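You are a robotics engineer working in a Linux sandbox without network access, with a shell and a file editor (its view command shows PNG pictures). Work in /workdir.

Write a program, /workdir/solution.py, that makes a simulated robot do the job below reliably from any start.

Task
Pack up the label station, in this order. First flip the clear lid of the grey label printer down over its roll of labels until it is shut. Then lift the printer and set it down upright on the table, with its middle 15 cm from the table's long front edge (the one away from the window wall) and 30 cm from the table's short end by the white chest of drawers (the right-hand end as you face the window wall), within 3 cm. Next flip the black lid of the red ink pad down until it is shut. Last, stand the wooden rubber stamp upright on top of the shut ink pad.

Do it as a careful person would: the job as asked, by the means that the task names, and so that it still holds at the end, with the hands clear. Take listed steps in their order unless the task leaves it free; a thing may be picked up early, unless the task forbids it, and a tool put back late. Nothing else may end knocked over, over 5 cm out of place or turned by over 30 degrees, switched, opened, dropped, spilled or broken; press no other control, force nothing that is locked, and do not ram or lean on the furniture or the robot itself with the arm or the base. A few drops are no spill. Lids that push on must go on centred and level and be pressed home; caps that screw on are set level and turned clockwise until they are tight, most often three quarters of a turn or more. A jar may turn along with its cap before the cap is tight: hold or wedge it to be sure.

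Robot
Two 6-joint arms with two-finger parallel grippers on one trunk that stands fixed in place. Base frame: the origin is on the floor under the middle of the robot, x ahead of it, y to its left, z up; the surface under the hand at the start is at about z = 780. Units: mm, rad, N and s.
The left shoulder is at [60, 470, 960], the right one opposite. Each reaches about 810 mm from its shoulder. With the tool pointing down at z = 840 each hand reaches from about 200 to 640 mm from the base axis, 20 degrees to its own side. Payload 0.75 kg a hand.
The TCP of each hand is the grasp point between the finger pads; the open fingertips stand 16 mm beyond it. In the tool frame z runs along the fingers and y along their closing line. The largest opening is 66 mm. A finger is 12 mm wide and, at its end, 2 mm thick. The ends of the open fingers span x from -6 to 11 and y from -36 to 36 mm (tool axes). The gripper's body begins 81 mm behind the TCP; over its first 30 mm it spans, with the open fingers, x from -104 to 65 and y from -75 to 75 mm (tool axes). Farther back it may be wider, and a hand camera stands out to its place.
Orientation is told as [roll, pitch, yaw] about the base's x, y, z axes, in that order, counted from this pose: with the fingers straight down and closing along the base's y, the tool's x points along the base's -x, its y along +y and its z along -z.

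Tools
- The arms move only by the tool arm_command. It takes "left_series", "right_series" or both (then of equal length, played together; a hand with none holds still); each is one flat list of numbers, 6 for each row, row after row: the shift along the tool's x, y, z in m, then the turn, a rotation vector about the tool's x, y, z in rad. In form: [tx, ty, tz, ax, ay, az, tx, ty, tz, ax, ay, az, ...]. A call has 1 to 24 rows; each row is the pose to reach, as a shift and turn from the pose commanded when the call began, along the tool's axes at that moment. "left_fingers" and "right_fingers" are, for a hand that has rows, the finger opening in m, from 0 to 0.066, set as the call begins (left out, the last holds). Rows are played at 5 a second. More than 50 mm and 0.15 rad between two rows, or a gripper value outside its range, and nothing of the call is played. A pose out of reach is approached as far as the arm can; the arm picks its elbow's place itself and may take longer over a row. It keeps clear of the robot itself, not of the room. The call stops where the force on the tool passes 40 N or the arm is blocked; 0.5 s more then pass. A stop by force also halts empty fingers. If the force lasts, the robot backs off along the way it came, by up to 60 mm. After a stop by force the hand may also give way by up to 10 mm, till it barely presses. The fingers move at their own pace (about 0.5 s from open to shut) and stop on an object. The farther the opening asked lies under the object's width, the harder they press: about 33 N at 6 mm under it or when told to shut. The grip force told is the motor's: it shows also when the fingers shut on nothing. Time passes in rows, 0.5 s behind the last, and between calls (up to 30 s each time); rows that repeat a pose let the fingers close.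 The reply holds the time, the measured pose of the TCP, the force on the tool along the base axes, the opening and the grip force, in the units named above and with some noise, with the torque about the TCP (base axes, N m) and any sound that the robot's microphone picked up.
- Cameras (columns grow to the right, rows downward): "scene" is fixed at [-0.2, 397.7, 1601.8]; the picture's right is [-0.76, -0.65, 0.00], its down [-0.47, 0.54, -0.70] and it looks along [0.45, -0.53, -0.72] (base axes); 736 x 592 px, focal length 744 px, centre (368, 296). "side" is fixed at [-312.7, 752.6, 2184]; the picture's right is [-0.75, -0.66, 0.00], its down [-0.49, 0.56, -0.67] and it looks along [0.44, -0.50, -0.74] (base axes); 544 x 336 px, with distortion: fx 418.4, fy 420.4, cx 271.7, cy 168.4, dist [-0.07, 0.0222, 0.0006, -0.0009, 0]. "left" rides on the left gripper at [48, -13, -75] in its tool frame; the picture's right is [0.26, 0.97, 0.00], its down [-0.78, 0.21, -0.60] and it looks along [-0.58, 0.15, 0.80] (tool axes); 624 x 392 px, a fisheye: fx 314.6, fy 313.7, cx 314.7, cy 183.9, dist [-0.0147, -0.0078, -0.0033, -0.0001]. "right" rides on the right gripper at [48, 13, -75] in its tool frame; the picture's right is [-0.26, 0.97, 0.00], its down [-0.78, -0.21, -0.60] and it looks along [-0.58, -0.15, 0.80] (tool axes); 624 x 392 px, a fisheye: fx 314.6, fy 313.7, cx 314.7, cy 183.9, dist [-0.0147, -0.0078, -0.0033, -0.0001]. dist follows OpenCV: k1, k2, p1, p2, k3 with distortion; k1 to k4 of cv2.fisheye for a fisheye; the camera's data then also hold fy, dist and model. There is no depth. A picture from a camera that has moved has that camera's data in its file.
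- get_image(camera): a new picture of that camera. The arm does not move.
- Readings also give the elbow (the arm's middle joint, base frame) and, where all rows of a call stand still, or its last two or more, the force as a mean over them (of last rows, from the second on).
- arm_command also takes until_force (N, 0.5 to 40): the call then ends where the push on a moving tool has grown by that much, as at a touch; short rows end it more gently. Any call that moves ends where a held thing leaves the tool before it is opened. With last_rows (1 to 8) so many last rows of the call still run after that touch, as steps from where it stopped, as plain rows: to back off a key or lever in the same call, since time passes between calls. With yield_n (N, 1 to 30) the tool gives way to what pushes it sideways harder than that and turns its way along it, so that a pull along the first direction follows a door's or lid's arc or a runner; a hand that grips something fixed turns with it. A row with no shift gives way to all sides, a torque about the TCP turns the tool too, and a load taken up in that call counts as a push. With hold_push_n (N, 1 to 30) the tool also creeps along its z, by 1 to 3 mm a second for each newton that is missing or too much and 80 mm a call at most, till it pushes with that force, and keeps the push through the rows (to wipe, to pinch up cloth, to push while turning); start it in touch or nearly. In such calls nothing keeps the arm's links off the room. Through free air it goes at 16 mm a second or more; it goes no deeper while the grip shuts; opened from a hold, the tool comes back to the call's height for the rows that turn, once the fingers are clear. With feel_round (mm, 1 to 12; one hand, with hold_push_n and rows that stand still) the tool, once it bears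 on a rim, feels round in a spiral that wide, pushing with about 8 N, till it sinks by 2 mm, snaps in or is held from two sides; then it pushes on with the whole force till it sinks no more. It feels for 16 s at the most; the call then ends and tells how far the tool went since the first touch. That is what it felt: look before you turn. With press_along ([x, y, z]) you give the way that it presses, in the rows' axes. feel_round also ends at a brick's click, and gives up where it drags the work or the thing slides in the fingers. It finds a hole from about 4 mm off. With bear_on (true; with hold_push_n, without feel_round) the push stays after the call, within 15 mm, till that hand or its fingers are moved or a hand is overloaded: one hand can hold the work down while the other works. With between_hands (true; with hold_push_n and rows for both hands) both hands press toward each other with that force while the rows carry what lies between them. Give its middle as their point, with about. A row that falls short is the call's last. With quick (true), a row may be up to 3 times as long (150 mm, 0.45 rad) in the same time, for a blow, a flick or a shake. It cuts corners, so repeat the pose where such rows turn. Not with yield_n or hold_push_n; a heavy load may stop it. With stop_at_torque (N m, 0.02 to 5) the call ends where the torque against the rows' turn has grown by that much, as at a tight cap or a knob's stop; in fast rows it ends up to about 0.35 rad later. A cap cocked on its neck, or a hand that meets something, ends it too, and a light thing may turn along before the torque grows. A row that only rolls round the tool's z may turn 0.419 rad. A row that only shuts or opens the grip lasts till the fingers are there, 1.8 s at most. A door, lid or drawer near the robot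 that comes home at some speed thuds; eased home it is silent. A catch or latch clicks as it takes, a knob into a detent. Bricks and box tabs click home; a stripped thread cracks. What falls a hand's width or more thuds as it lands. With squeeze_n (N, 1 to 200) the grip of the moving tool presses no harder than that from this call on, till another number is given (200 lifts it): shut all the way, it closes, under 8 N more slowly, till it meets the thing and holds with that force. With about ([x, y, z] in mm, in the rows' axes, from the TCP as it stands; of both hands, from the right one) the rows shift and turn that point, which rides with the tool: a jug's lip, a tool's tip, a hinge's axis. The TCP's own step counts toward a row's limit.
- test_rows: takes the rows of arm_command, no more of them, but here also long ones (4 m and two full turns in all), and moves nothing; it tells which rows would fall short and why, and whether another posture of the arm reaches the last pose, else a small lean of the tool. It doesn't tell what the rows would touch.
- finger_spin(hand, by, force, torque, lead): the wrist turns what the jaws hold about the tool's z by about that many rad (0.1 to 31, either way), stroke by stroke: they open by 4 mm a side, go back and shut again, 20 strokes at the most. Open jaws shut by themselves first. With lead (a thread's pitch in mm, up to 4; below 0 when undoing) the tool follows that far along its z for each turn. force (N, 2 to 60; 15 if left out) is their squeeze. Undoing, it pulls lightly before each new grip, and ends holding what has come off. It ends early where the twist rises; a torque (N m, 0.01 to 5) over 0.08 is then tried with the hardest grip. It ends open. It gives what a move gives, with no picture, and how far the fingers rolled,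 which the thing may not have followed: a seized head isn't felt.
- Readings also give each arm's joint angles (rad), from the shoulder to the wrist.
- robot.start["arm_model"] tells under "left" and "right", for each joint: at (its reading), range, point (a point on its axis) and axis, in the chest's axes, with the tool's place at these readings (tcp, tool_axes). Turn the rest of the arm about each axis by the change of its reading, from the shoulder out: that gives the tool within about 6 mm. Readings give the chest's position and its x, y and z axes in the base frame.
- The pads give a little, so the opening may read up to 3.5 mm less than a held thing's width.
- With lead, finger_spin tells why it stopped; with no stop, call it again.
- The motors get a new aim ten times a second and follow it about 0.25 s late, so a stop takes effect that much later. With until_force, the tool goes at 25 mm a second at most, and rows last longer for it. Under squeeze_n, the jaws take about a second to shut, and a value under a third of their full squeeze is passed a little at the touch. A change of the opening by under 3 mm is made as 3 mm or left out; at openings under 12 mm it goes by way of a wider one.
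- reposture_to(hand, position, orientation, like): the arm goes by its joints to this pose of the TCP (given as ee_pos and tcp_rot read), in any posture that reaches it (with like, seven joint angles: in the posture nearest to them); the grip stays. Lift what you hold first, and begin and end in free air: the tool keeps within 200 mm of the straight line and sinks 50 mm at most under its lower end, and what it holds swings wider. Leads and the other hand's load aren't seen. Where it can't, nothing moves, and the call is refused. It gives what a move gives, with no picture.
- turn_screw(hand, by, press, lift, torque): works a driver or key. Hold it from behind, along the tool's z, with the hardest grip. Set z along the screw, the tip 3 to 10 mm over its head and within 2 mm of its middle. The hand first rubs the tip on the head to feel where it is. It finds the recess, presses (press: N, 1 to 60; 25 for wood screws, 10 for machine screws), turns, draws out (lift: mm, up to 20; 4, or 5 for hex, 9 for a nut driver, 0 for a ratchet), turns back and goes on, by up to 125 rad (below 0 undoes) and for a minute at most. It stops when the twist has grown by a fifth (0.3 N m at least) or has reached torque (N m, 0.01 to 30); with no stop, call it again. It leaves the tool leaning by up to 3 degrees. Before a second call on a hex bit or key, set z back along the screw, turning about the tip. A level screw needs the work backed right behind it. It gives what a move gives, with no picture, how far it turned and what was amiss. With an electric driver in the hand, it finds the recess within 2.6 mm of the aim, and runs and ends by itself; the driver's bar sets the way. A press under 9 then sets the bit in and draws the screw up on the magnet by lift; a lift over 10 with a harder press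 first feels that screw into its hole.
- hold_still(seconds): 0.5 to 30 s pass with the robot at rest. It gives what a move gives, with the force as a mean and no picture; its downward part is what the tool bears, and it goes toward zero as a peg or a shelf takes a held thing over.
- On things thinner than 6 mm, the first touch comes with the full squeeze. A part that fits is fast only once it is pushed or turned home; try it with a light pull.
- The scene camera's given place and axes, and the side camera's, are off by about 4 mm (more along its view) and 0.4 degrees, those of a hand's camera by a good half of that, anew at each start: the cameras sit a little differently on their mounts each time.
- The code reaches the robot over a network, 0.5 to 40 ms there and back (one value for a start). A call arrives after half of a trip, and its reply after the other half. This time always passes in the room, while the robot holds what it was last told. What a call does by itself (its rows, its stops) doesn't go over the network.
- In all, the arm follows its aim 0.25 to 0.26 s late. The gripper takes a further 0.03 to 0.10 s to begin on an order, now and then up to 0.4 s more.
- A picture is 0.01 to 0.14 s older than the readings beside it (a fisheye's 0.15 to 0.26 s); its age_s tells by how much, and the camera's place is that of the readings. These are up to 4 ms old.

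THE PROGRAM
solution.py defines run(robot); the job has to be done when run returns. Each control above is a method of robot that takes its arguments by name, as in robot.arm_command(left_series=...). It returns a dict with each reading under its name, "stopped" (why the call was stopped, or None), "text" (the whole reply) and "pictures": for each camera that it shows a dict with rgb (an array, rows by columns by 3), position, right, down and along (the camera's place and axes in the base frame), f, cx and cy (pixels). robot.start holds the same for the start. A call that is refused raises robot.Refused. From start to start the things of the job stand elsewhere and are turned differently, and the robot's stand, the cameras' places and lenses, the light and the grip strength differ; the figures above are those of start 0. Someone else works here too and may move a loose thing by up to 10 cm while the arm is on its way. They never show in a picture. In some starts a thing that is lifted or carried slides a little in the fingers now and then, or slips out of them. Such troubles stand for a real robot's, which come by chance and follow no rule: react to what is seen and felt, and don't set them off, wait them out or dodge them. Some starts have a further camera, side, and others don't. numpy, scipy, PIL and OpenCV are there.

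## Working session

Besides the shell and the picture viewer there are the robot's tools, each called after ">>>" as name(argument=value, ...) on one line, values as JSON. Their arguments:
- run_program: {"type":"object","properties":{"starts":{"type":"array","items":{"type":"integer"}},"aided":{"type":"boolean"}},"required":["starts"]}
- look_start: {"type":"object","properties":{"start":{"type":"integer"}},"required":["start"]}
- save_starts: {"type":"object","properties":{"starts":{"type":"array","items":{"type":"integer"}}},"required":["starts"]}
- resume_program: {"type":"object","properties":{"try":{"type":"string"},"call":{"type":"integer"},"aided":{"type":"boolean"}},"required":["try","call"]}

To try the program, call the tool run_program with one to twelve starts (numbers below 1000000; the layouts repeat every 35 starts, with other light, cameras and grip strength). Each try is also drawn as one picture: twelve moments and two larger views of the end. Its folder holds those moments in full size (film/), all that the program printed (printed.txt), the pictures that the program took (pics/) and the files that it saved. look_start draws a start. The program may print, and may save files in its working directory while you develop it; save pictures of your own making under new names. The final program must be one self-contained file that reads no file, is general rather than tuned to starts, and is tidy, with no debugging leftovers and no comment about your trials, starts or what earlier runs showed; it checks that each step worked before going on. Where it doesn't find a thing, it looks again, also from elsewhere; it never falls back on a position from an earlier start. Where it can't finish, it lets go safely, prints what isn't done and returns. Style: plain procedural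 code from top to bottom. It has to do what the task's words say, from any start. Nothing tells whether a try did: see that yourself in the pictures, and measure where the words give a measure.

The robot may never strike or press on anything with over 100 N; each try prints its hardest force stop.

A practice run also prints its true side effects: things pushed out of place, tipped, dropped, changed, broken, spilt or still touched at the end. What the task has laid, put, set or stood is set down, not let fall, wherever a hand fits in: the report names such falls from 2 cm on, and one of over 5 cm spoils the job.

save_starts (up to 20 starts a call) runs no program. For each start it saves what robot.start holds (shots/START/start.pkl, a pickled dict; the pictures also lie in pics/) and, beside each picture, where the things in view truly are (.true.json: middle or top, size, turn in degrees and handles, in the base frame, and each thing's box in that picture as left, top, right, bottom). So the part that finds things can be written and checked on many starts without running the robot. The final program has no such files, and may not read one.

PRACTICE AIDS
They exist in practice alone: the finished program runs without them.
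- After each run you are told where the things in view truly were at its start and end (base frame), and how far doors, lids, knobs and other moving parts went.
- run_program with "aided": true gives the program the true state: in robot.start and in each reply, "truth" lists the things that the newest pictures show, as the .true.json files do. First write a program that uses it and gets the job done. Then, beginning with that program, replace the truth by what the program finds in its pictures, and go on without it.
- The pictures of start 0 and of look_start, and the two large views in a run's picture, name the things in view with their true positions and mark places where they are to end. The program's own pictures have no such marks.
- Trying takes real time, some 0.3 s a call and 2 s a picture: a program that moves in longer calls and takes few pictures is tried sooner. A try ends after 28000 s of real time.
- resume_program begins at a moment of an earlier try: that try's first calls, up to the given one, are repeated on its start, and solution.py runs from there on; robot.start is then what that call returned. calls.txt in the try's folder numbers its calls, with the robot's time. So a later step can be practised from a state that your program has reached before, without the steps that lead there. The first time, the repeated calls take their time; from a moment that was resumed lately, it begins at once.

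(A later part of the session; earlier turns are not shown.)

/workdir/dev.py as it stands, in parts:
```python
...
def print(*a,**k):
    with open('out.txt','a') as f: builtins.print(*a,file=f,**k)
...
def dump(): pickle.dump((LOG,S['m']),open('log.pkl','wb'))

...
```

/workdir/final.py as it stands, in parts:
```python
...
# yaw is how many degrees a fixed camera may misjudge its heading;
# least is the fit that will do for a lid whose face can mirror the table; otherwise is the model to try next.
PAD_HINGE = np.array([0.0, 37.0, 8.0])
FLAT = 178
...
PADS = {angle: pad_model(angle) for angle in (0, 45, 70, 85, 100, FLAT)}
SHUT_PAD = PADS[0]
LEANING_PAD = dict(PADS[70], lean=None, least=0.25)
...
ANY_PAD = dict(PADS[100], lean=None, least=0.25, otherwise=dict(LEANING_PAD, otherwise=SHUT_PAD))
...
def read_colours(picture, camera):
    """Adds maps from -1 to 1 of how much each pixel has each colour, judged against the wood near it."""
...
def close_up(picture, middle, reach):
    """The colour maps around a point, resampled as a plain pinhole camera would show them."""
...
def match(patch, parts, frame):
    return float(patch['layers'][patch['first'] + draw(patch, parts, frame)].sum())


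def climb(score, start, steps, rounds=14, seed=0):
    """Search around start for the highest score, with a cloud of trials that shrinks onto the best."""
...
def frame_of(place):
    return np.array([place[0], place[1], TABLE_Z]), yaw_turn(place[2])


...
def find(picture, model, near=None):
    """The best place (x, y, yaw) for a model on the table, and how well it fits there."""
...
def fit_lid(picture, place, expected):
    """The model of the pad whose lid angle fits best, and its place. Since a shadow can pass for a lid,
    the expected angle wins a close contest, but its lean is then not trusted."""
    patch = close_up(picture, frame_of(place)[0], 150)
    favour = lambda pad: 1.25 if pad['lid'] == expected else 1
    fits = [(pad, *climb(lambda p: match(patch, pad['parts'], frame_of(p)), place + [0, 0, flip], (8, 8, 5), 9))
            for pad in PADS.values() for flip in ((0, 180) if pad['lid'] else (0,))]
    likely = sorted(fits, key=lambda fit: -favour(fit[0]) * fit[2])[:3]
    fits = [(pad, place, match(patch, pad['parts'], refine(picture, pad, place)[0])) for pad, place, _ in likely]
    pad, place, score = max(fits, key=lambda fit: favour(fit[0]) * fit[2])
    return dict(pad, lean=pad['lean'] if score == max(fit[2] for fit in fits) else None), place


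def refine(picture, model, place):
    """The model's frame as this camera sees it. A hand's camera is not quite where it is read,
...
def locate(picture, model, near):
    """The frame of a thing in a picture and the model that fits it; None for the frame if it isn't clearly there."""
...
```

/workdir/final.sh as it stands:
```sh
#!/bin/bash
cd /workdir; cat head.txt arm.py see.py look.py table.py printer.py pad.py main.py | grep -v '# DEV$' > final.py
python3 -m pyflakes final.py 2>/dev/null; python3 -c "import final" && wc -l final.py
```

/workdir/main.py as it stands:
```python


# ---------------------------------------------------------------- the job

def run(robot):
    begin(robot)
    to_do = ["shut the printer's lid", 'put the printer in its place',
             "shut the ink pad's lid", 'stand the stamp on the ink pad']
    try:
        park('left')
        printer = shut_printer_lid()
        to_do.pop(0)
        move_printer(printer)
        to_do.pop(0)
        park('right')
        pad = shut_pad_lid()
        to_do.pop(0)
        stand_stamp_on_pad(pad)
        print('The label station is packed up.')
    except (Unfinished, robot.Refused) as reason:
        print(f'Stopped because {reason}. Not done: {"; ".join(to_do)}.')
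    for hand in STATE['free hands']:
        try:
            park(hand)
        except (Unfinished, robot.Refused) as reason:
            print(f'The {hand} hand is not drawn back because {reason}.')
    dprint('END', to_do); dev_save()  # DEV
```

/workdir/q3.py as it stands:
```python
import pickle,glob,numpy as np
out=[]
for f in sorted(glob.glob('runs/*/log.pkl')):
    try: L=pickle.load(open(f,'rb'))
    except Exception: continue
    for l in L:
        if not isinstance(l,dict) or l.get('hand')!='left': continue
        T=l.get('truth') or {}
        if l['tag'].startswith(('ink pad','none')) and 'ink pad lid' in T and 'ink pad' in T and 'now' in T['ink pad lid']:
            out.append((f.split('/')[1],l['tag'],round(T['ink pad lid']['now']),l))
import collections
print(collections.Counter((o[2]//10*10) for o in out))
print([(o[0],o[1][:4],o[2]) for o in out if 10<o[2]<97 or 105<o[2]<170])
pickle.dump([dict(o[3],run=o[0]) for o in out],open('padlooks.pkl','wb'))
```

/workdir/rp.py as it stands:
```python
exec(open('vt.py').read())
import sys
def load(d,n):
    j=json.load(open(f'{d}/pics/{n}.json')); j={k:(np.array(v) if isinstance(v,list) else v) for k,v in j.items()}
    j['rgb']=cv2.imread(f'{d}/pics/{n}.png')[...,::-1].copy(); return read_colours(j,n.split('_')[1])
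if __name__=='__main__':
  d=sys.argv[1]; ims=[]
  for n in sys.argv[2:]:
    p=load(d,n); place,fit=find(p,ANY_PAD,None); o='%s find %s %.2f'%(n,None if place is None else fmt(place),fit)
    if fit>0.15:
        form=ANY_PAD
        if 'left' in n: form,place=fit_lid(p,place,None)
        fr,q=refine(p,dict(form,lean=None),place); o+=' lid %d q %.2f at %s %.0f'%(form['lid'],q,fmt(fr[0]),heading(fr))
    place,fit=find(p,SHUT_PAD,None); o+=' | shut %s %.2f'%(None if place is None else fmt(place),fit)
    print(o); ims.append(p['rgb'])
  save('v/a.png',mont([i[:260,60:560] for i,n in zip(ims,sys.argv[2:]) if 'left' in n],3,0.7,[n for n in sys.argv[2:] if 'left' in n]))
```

```bash
cd /workdir && python3 q3.py | head -1 && cat > u2.py <<'E'
exec(open('/workdir/rp.py').read().split("if __name__")[0])
from multiprocessing import Pool
L=pickle.load(open('padlooks.pkl','rb'))
ang=lambda l:l['truth']['ink pad lid']['now']
C=[(l['run'][:3]+l['run'][9:],l['pic'],l['truth']['ink pad']['centre'],l['truth']['ink pad']['yaw'],ang(l)) for l in L if ang(l)<95]
def raw(d,n):
    j=json.load(open(f'{d}/pics/{n}.json')); j={k:(np.array(v) if isinstance(v,list) else v) for k,v in j.items()}
    j['rgb']=cv2.imread(f'{d}/pics/{n}.png')[...,::-1].copy(); return j
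C+=[('5092'+n[:3],raw('runs/098_start5092',n),[400,108,787],-40,70) for n in '148_left 167_left 181_left 183_left 185_left'.split()]
C+=[('5152'+n[:3],raw('runs/109_start5152',n),[381,13,787],65,0) for n in '068_left 078_left 088_left'.split()]
def one(c):
    name,pic,cen,yaw,a=c
    p=read_colours(pic,'left')
    if p is None: return None
    near=frame_of([cen[0],cen[1],yaw])
    fr,form=locate(p,dict(PADS[100], lean=None, least=0.25, otherwise=LEANING_PAD),near)
    place,fit=find(p,SHUT_PAD,near)
    if fit<=0.15: return name,a,fr is not None and form['lid'],fit,None
    patch = close_up(p, frame_of(place)[0], 150)
    fits = [(pad, *climb(lambda q: match(patch, pad['parts'], frame_of(q)), place + [0, 0, flip], (8, 8, 5), 9))
            for pad in PADS.values() for flip in ((0, 180) if pad['lid'] else (0,))]
    likely = sorted(fits, key=lambda fit: -fit[2])[:3]
    if fits[0] not in [] and not any(f[0]['lid']==0 for f in likely): likely.append(fits[0])
    return name,a,fr is not None and form['lid'],fit,[(pad['lid'],s,match(patch,pad['parts'],refine(p,pad,pl)[0])) for pad,pl,s in likely]
if __name__=='__main__':
    with Pool(2) as P: R=[r for r in P.map(one,C) if r]
    pickle.dump(R,open('u2.pkl','wb'))
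    rs=[]
    for name,a,red,fit,f in R:
        if f is None: print(name,a,red,'no shut fit %.2f'%fit); continue
        s=[x for x in f if x[0]==0][0]; o=max([x for x in f if x[0]],key=lambda x:x[2])
        line='%s true %.0f red %s fit %.2f  best %d ratio %.3f flat ratio %.3f'%(name,a,red,fit,o[0],o[2]/s[2],max(x[1] for x in f if x[0])/s[1])
        if a>10: print(line)
        else: rs.append((o[2]/s[2],line))
    print(len(rs)); [print(l) for _,l in sorted(rs)[::-1][:22]]
E
time OMP_NUM_THREADS=1 python3 u2.py
```

```text
Counter({170: 190, 0: 112, 100: 101, 60: 13, 80: 9, 50: 8, 90: 4, 70: 3, 160: 1, 150: 1})
0865041 true 67 red 70 fit 0.70  best 70 ratio 1.195 flat ratio 1.072
0865041 true 67 red 70 fit 0.70  best 70 ratio 1.195 flat ratio 1.072
0865044 true 84 red 85 fit 0.29  best 45 ratio 0.812 flat ratio 0.656
0865047 true 79 red 85 fit 0.76  best 85 ratio 1.186 flat ratio 1.073
0865047 true 79 red 85 fit 0.60  best 85 ratio 1.853 flat ratio 1.674
0875043 true 68 red 70 fit 0.20  best 85 ratio -2.359 flat ratio -0.367
0875043 true 68 red 70 fit 0.20  best 85 ratio -2.359 flat ratio -0.367
0875043 true 68 red 70 fit 0.28  best 70 ratio -5.531 flat ratio -2.944
0875043 true 68 red 70 fit 0.16  best 45 ratio -1.809 flat ratio -0.072
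0875043 true 68 red 70 fit 0.16  best 45 ratio -1.809 flat ratio -0.072
0875043 true 68 red 70 fit 0.32  best 70 ratio -11.160 flat ratio -6.390
0875043 67.8 70 no shut fit 0.14
0875043 67.8 70 no shut fit 0.14
0875043 true 68 red 70 fit 0.28  best 70 ratio -7.151 flat ratio -3.683
0875043 true 68 red 70 fit 0.16  best 70 ratio -2.030 flat ratio -0.351
0875043 true 68 red 70 fit 0.16  best 70 ratio -2.030 flat ratio -0.351
0875047 true 85 red 85 fit 0.52  best 85 ratio 3.637 flat ratio 3.604
0875063 true 92 red 85 fit 0.55  best 45 ratio 2.290 flat ratio 1.971
0875063 true 92 red 85 fit 0.55  best 45 ratio 2.322 flat ratio 1.973
0885042 true 54 red 45 fit 0.29  best 45 ratio -8.005 flat ratio -5.041
0885042 true 54 red 45 fit 0.29  best 45 ratio -8.005 flat ratio -5.041
0885042 true 54 red 45 fit 0.43  best 45 ratio 7.193 flat ratio 5.331
0885043 true 57 red 70 fit 0.42  best 70 ratio 6.191 flat ratio 4.039
0885043 true 53 red 45 fit 0.61  best 45 ratio 1.297 flat ratio 1.284
0885043 true 53 red 45 fit 0.61  best 45 ratio 1.297 flat ratio 1.284
0885043 true 53 red 45 fit 0.61  best 45 ratio 1.684 flat ratio 1.497
0885043 true 53 red 45 fit 0.61  best 45 ratio 1.684 flat ratio 1.497
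0885047 true 82 red 85 fit 0.61  best 85 ratio 2.035 flat ratio 1.933
0885063 true 85 red 85 fit 0.38  best 85 ratio -209.512 flat ratio -80.831
1065110 true 81 red 85 fit 0.60  best 70 ratio 3.814 flat ratio 1.993
1065110 true 81 red 85 fit 0.68  best 178 ratio 2.966 flat ratio 2.071
1065117 true 77 red 85 fit 0.72  best 85 ratio 1.380 flat ratio 1.301
1065121 true 88 red 85 fit 0.48  best 45 ratio 2.368 flat ratio 2.252
1065121 true 88 red 85 fit 0.54  best 178 ratio 3.455 flat ratio 2.224
1075132 true 84 red 85 fit 0.45  best 85 ratio 2.775 flat ratio 2.753
5092148 70 70 no shut fit 0.07
5092167 70 70 no shut fit 0.12
5092181 true 70 red 70 fit 0.18  best 70 ratio -2.024 flat ratio -0.216
5092183 true 70 red 70 fit 0.33  best 70 ratio -6.497 flat ratio -2.478
5092185 true 70 red 70 fit 0.17  best 70 ratio -2.013 flat ratio -0.242
115
5152068 true 0 red False fit 0.89  best 45 ratio 0.999 flat ratio 0.846
0865047 true -0 red False fit 0.88  best 45 ratio 0.997 flat ratio 0.952
0865047 true -0 red False fit 0.88  best 45 ratio 0.997 flat ratio 0.952
0885047 true -0 red False fit 0.89  best 45 ratio 0.997 flat ratio 0.944
0885047 true -0 red False fit 0.89  best 45 ratio 0.997 flat ratio 0.944
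5152088 true 0 red False fit 0.89  best 45 ratio 0.996 flat ratio 0.853
5152078 true 0 red False fit 0.89  best 45 ratio 0.996 flat ratio 0.859
0875047 true -0 red False fit 0.89  best 45 ratio 0.989 flat ratio 0.933
0875047 true -0 red False fit 0.89  best 45 ratio 0.989 flat ratio 0.933
0543530 true -0 red False fit 0.81  best 178 ratio 0.981 flat ratio 0.891
0543530 true -0 red False fit 0.81  best 178 ratio 0.981 flat ratio 0.891
0895065 true -0 red False fit 0.88  best 45 ratio 0.976 flat ratio 0.823
0895065 true -0 red False fit 0.88  best 45 ratio 0.976 flat ratio 0.823
0451014 true -0 red False fit 0.86  best 45 ratio 0.974 flat ratio 0.815
0865041 true -0 red False fit 0.87  best 45 ratio 0.972 flat ratio 0.847
0865041 true -0 red False fit 0.87  best 45 ratio 0.972 flat ratio 0.847
04086 true -0 red False fit 0.91  best 45 ratio 0.972 flat ratio 0.789
04071 true -0 red False fit 0.87  best 45 ratio 0.971 flat ratio 0.858
1075132 true -0 red False fit 0.88  best 45 ratio 0.970 flat ratio 0.842
1075132 true -0 red False fit 0.88  best 45 ratio 0.970 flat ratio 0.842
1075132 true -0 red False fit 0.88  best 45 ratio 0.970 flat ratio 0.842
04075 true -0 red False fit 0.80  best 45 ratio 0.970 flat ratio 0.841
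real	1m20.543s
user	2m35.767s
sys	0m0.700s
```

```bash
cd /workdir && sed -i 's/^SHUT_PAD = PADS\[0\]$/SHUT_PAD = dict(PADS[0], expected=0)/' see.py && python3 - <<'E'
s=open('/workdir/see.py').read()
old="# least is the fit that will do for a lid whose face can mirror the table; otherwise is the model to try next.\n"
new="# least is the fit that will do for a lid whose face can mirror the table; expected is the likeliest lid angle;\n# otherwise is the model to try next.\n"
assert old in s
s=s.replace(old,new)
old='''    """The model of the pad whose lid angle fits best, and its place. Since a shadow can pass for a lid,
    the expected angle wins a close contest, but its lean is then not trusted."""'''
new='''    """The model of the pad whose lid angle fits best, and its place. Since a shadow can pass for a lid and a shut
    lid for a leaning one, the expected angle wins a close contest, but its lean is then not trusted."""'''
assert old in s
s=s.replace(old,new)
open('/workdir/see.py','w').write(s)
E
grep -n "SHUT_PAD" see.py; cat > u3.py <<'E'
exec(open('/workdir/u2.py').read().split("def one")[0])
def one(c):
    name,pic,cen,yaw,a=c
    p=read_colours(pic,'left')
    if p is None: return None
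    fr,form=locate(p,ANY_PAD,frame_of([cen[0],cen[1],yaw]))
    return name,round(a),None if fr is None else form['lid']
if __name__=='__main__':
    import collections
    with Pool(2) as P: R=[r for r in P.map(one,C) if r]
    print(collections.Counter((a,l) for _,a,l in R))
E
OMP_NUM_THREADS=1 python3 u3.py; ./final.sh && cp final.py solution.py && awk 'length>120' final.py
```

```text
49:SHUT_PAD = dict(PADS[0], expected=0)
52:ANY_PAD = dict(PADS[100], lean=None, least=0.25, otherwise=dict(LEANING_PAD, otherwise=SHUT_PAD))
Counter({(0, 0): 115, (68, 70): 11, (70, 70): 5, (53, 45): 4, (54, 45): 3, (67, 70): 2, (84, 85): 2, (79, 85): 2, (85, 85): 2, (92, 85): 2, (81, 85): 2, (88, 85): 2, (57, 70): 1, (82, 85): 1, (77, 85): 1})
1185 final.py
```

>>> run_program(starts=[5152])

```text
start 5152: the program ran to its end; ended at 155 s after 93 calls; force stops 0; side effects: none; picture: runs/110_start5152/film.png
truly, at the start (base frame, mm): printer lid middle [498.0, -135.0, 890.0], turned to 105.0 degrees (shut 0.0, open 105.0); label printer middle [350.0, -135.0, 820.0], turned -90.0 degrees; sorting table top [656.0, 207.0, 780.0], turned -90.0 degrees; ink pad lid middle [337.0, 33.0, 822.0], turned to 100.3 degrees (shut 0.0, open 178.0); rubber stamp middle [346.0, 360.0, 819.0], turned 102.0 degrees; ink pad middle [381.0, 13.0, 787.0], turned 65.0 degrees; printer lid latch middle [337.0, -180.0, 864.0], slid to -0.0 (shut 0.0, open 6.0); print key middle [302.0, -175.0, 858.0], slid to -0.0 (shut 0.0, open 3.0); printer power switch middle [301.0, -95.0, 859.0], turned to -12.0 degrees (shut -12.0, open 12.0); label roll middle [394.0, -135.0, 828.0], turned 0.0 degrees; parcel scale tare button middle [605.0, -151.0, 809.0], slid to -0.0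 (shut 0.0, open 2.0); delivery card middle [580.0, -310.0, 780.0], turned -90.0 degrees; mailing bag middle [615.0, 191.0, 793.0], turned -164.0 degrees
truly, at the end (base frame, mm): printer lid middle [437.0, -298.0, 868.0], turned to -0.0 degrees (shut 0.0, open 105.0); label printer middle [382.0, -298.0, 820.0], turned -90.0 degrees; sorting table top [656.0, 207.0, 780.0], turned -90.0 degrees; ink pad lid middle [373.0, -10.0, 794.0], turned to -0.0 degrees (shut 0.0, open 178.0); rubber stamp middle [375.0, -11.0, 835.0], turned 68.0 degrees; ink pad middle [373.0, -10.0, 787.0], turned 48.0 degrees; printer lid latch middle [369.0, -343.0, 864.0], slid to -0.0 (shut 0.0, open 6.0); print key middle [334.0, -338.0, 858.0], slid to -0.0 (shut 0.0, open 3.0); printer power switch middle [334.0, -258.0, 859.0], turned to -12.0 degrees (shut -12.0, open 12.0); label roll middle [431.0, -298.0, 828.0], turned 0.0 degrees; delivery card middle [580.0, -310.0, 780.0], turned -90.0 degrees; mailing bag middle [647.0, 425.0, 795.0], turned -70.0 degrees
truly, parts that move: printer lid turns from 0 (shut) to 105 (open) degrees: 105 at the start, -0 to 105 on the way, -0 at the end; ink pad lid turns from 0 (shut) to 178 (open) degrees: 100.3 at the start, -0 to 103 on the way, -0 at the end; printer lid latch slides from 0 (shut) to 6 (open) mm: -0 at the start, -0 to 1.2 on the way, -0 at the end; print key slides from 0 (shut) to 3 (open) mm: -0 at the start, -0 to -0 on the way, -0 at the end; printer power switch turns from -12 (shut) to 12 (open) degrees: -12 at the start, -12 to -12 on the way, -12 at the end; parcel scale tare button slides from 0 (shut) to 2 (open) mm: -0 at the start, -0 to -0 on the way, -0 at the end
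The label station is packed up.
```

```bash
cd /workdir && ls runs/110_start5152/pics/*.png | xargs -n1 basename | tr '\n' ' '; python3 rp.py runs/110_start5152 $(ls runs/110_start5152/pics/*_left.png | xargs -n1 basename | sed 's/.png//' | tail -n +2 | head -9)
```

```text
000_left.png 000_right.png 000_scene.png 000_side.png 002_scene.png 004_right.png 006_right.png 009_right.png 020_right.png 022_right.png 025_right.png 047_right.png 049_right.png 052_scene.png 054_left.png 057_left.png 059_left.png 069_left.png 072_left.png 073_scene.png 075_left.png 086_left.png 088_left.png 089_scene.png 091_left.png 101_left.png 110_left.png 054_left find  384   18   63 0.25 lid 100 q 0.27 at  384   18  780 65 | shut  614 -145  -93 0.45
057_left find  386   18   62 0.65 lid 100 q 0.67 at  386   19  780 62 | shut  617 -145  -93 0.46
059_left find  385   19   62 0.50 lid 100 q 0.53 at  386   19  780 62 | shut  615 -145  -92 0.48
069_left find None -1.00 | shut  356  -23 -129 0.75
072_left find None -1.00 | shut  360  -26   50 0.90
075_left find None -1.00 | shut None -1.00
086_left find None -1.00 | shut  378   -3   44 0.93
088_left find None -1.00 | shut  377   -2   45 0.90
091_left find None -1.00 | shut  728   10   -7 0.44
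```

View /workdir/v/a.png

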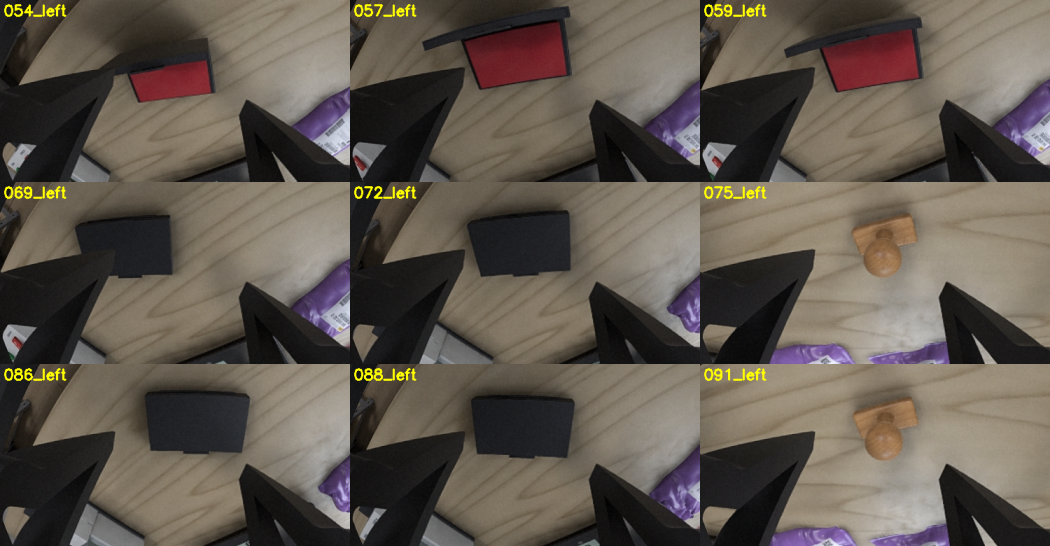

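```bash
cd /workdir && mkdir -p old/c6 && cp arm.py see.py look.py table.py printer.py pad.py main.py head.txt final.py old/c6/ && cmp final.py solution.py && md5sum solution.py
```

```text
7be3a7c1762ca9f53c5556ec0d3d7026  solution.py
```

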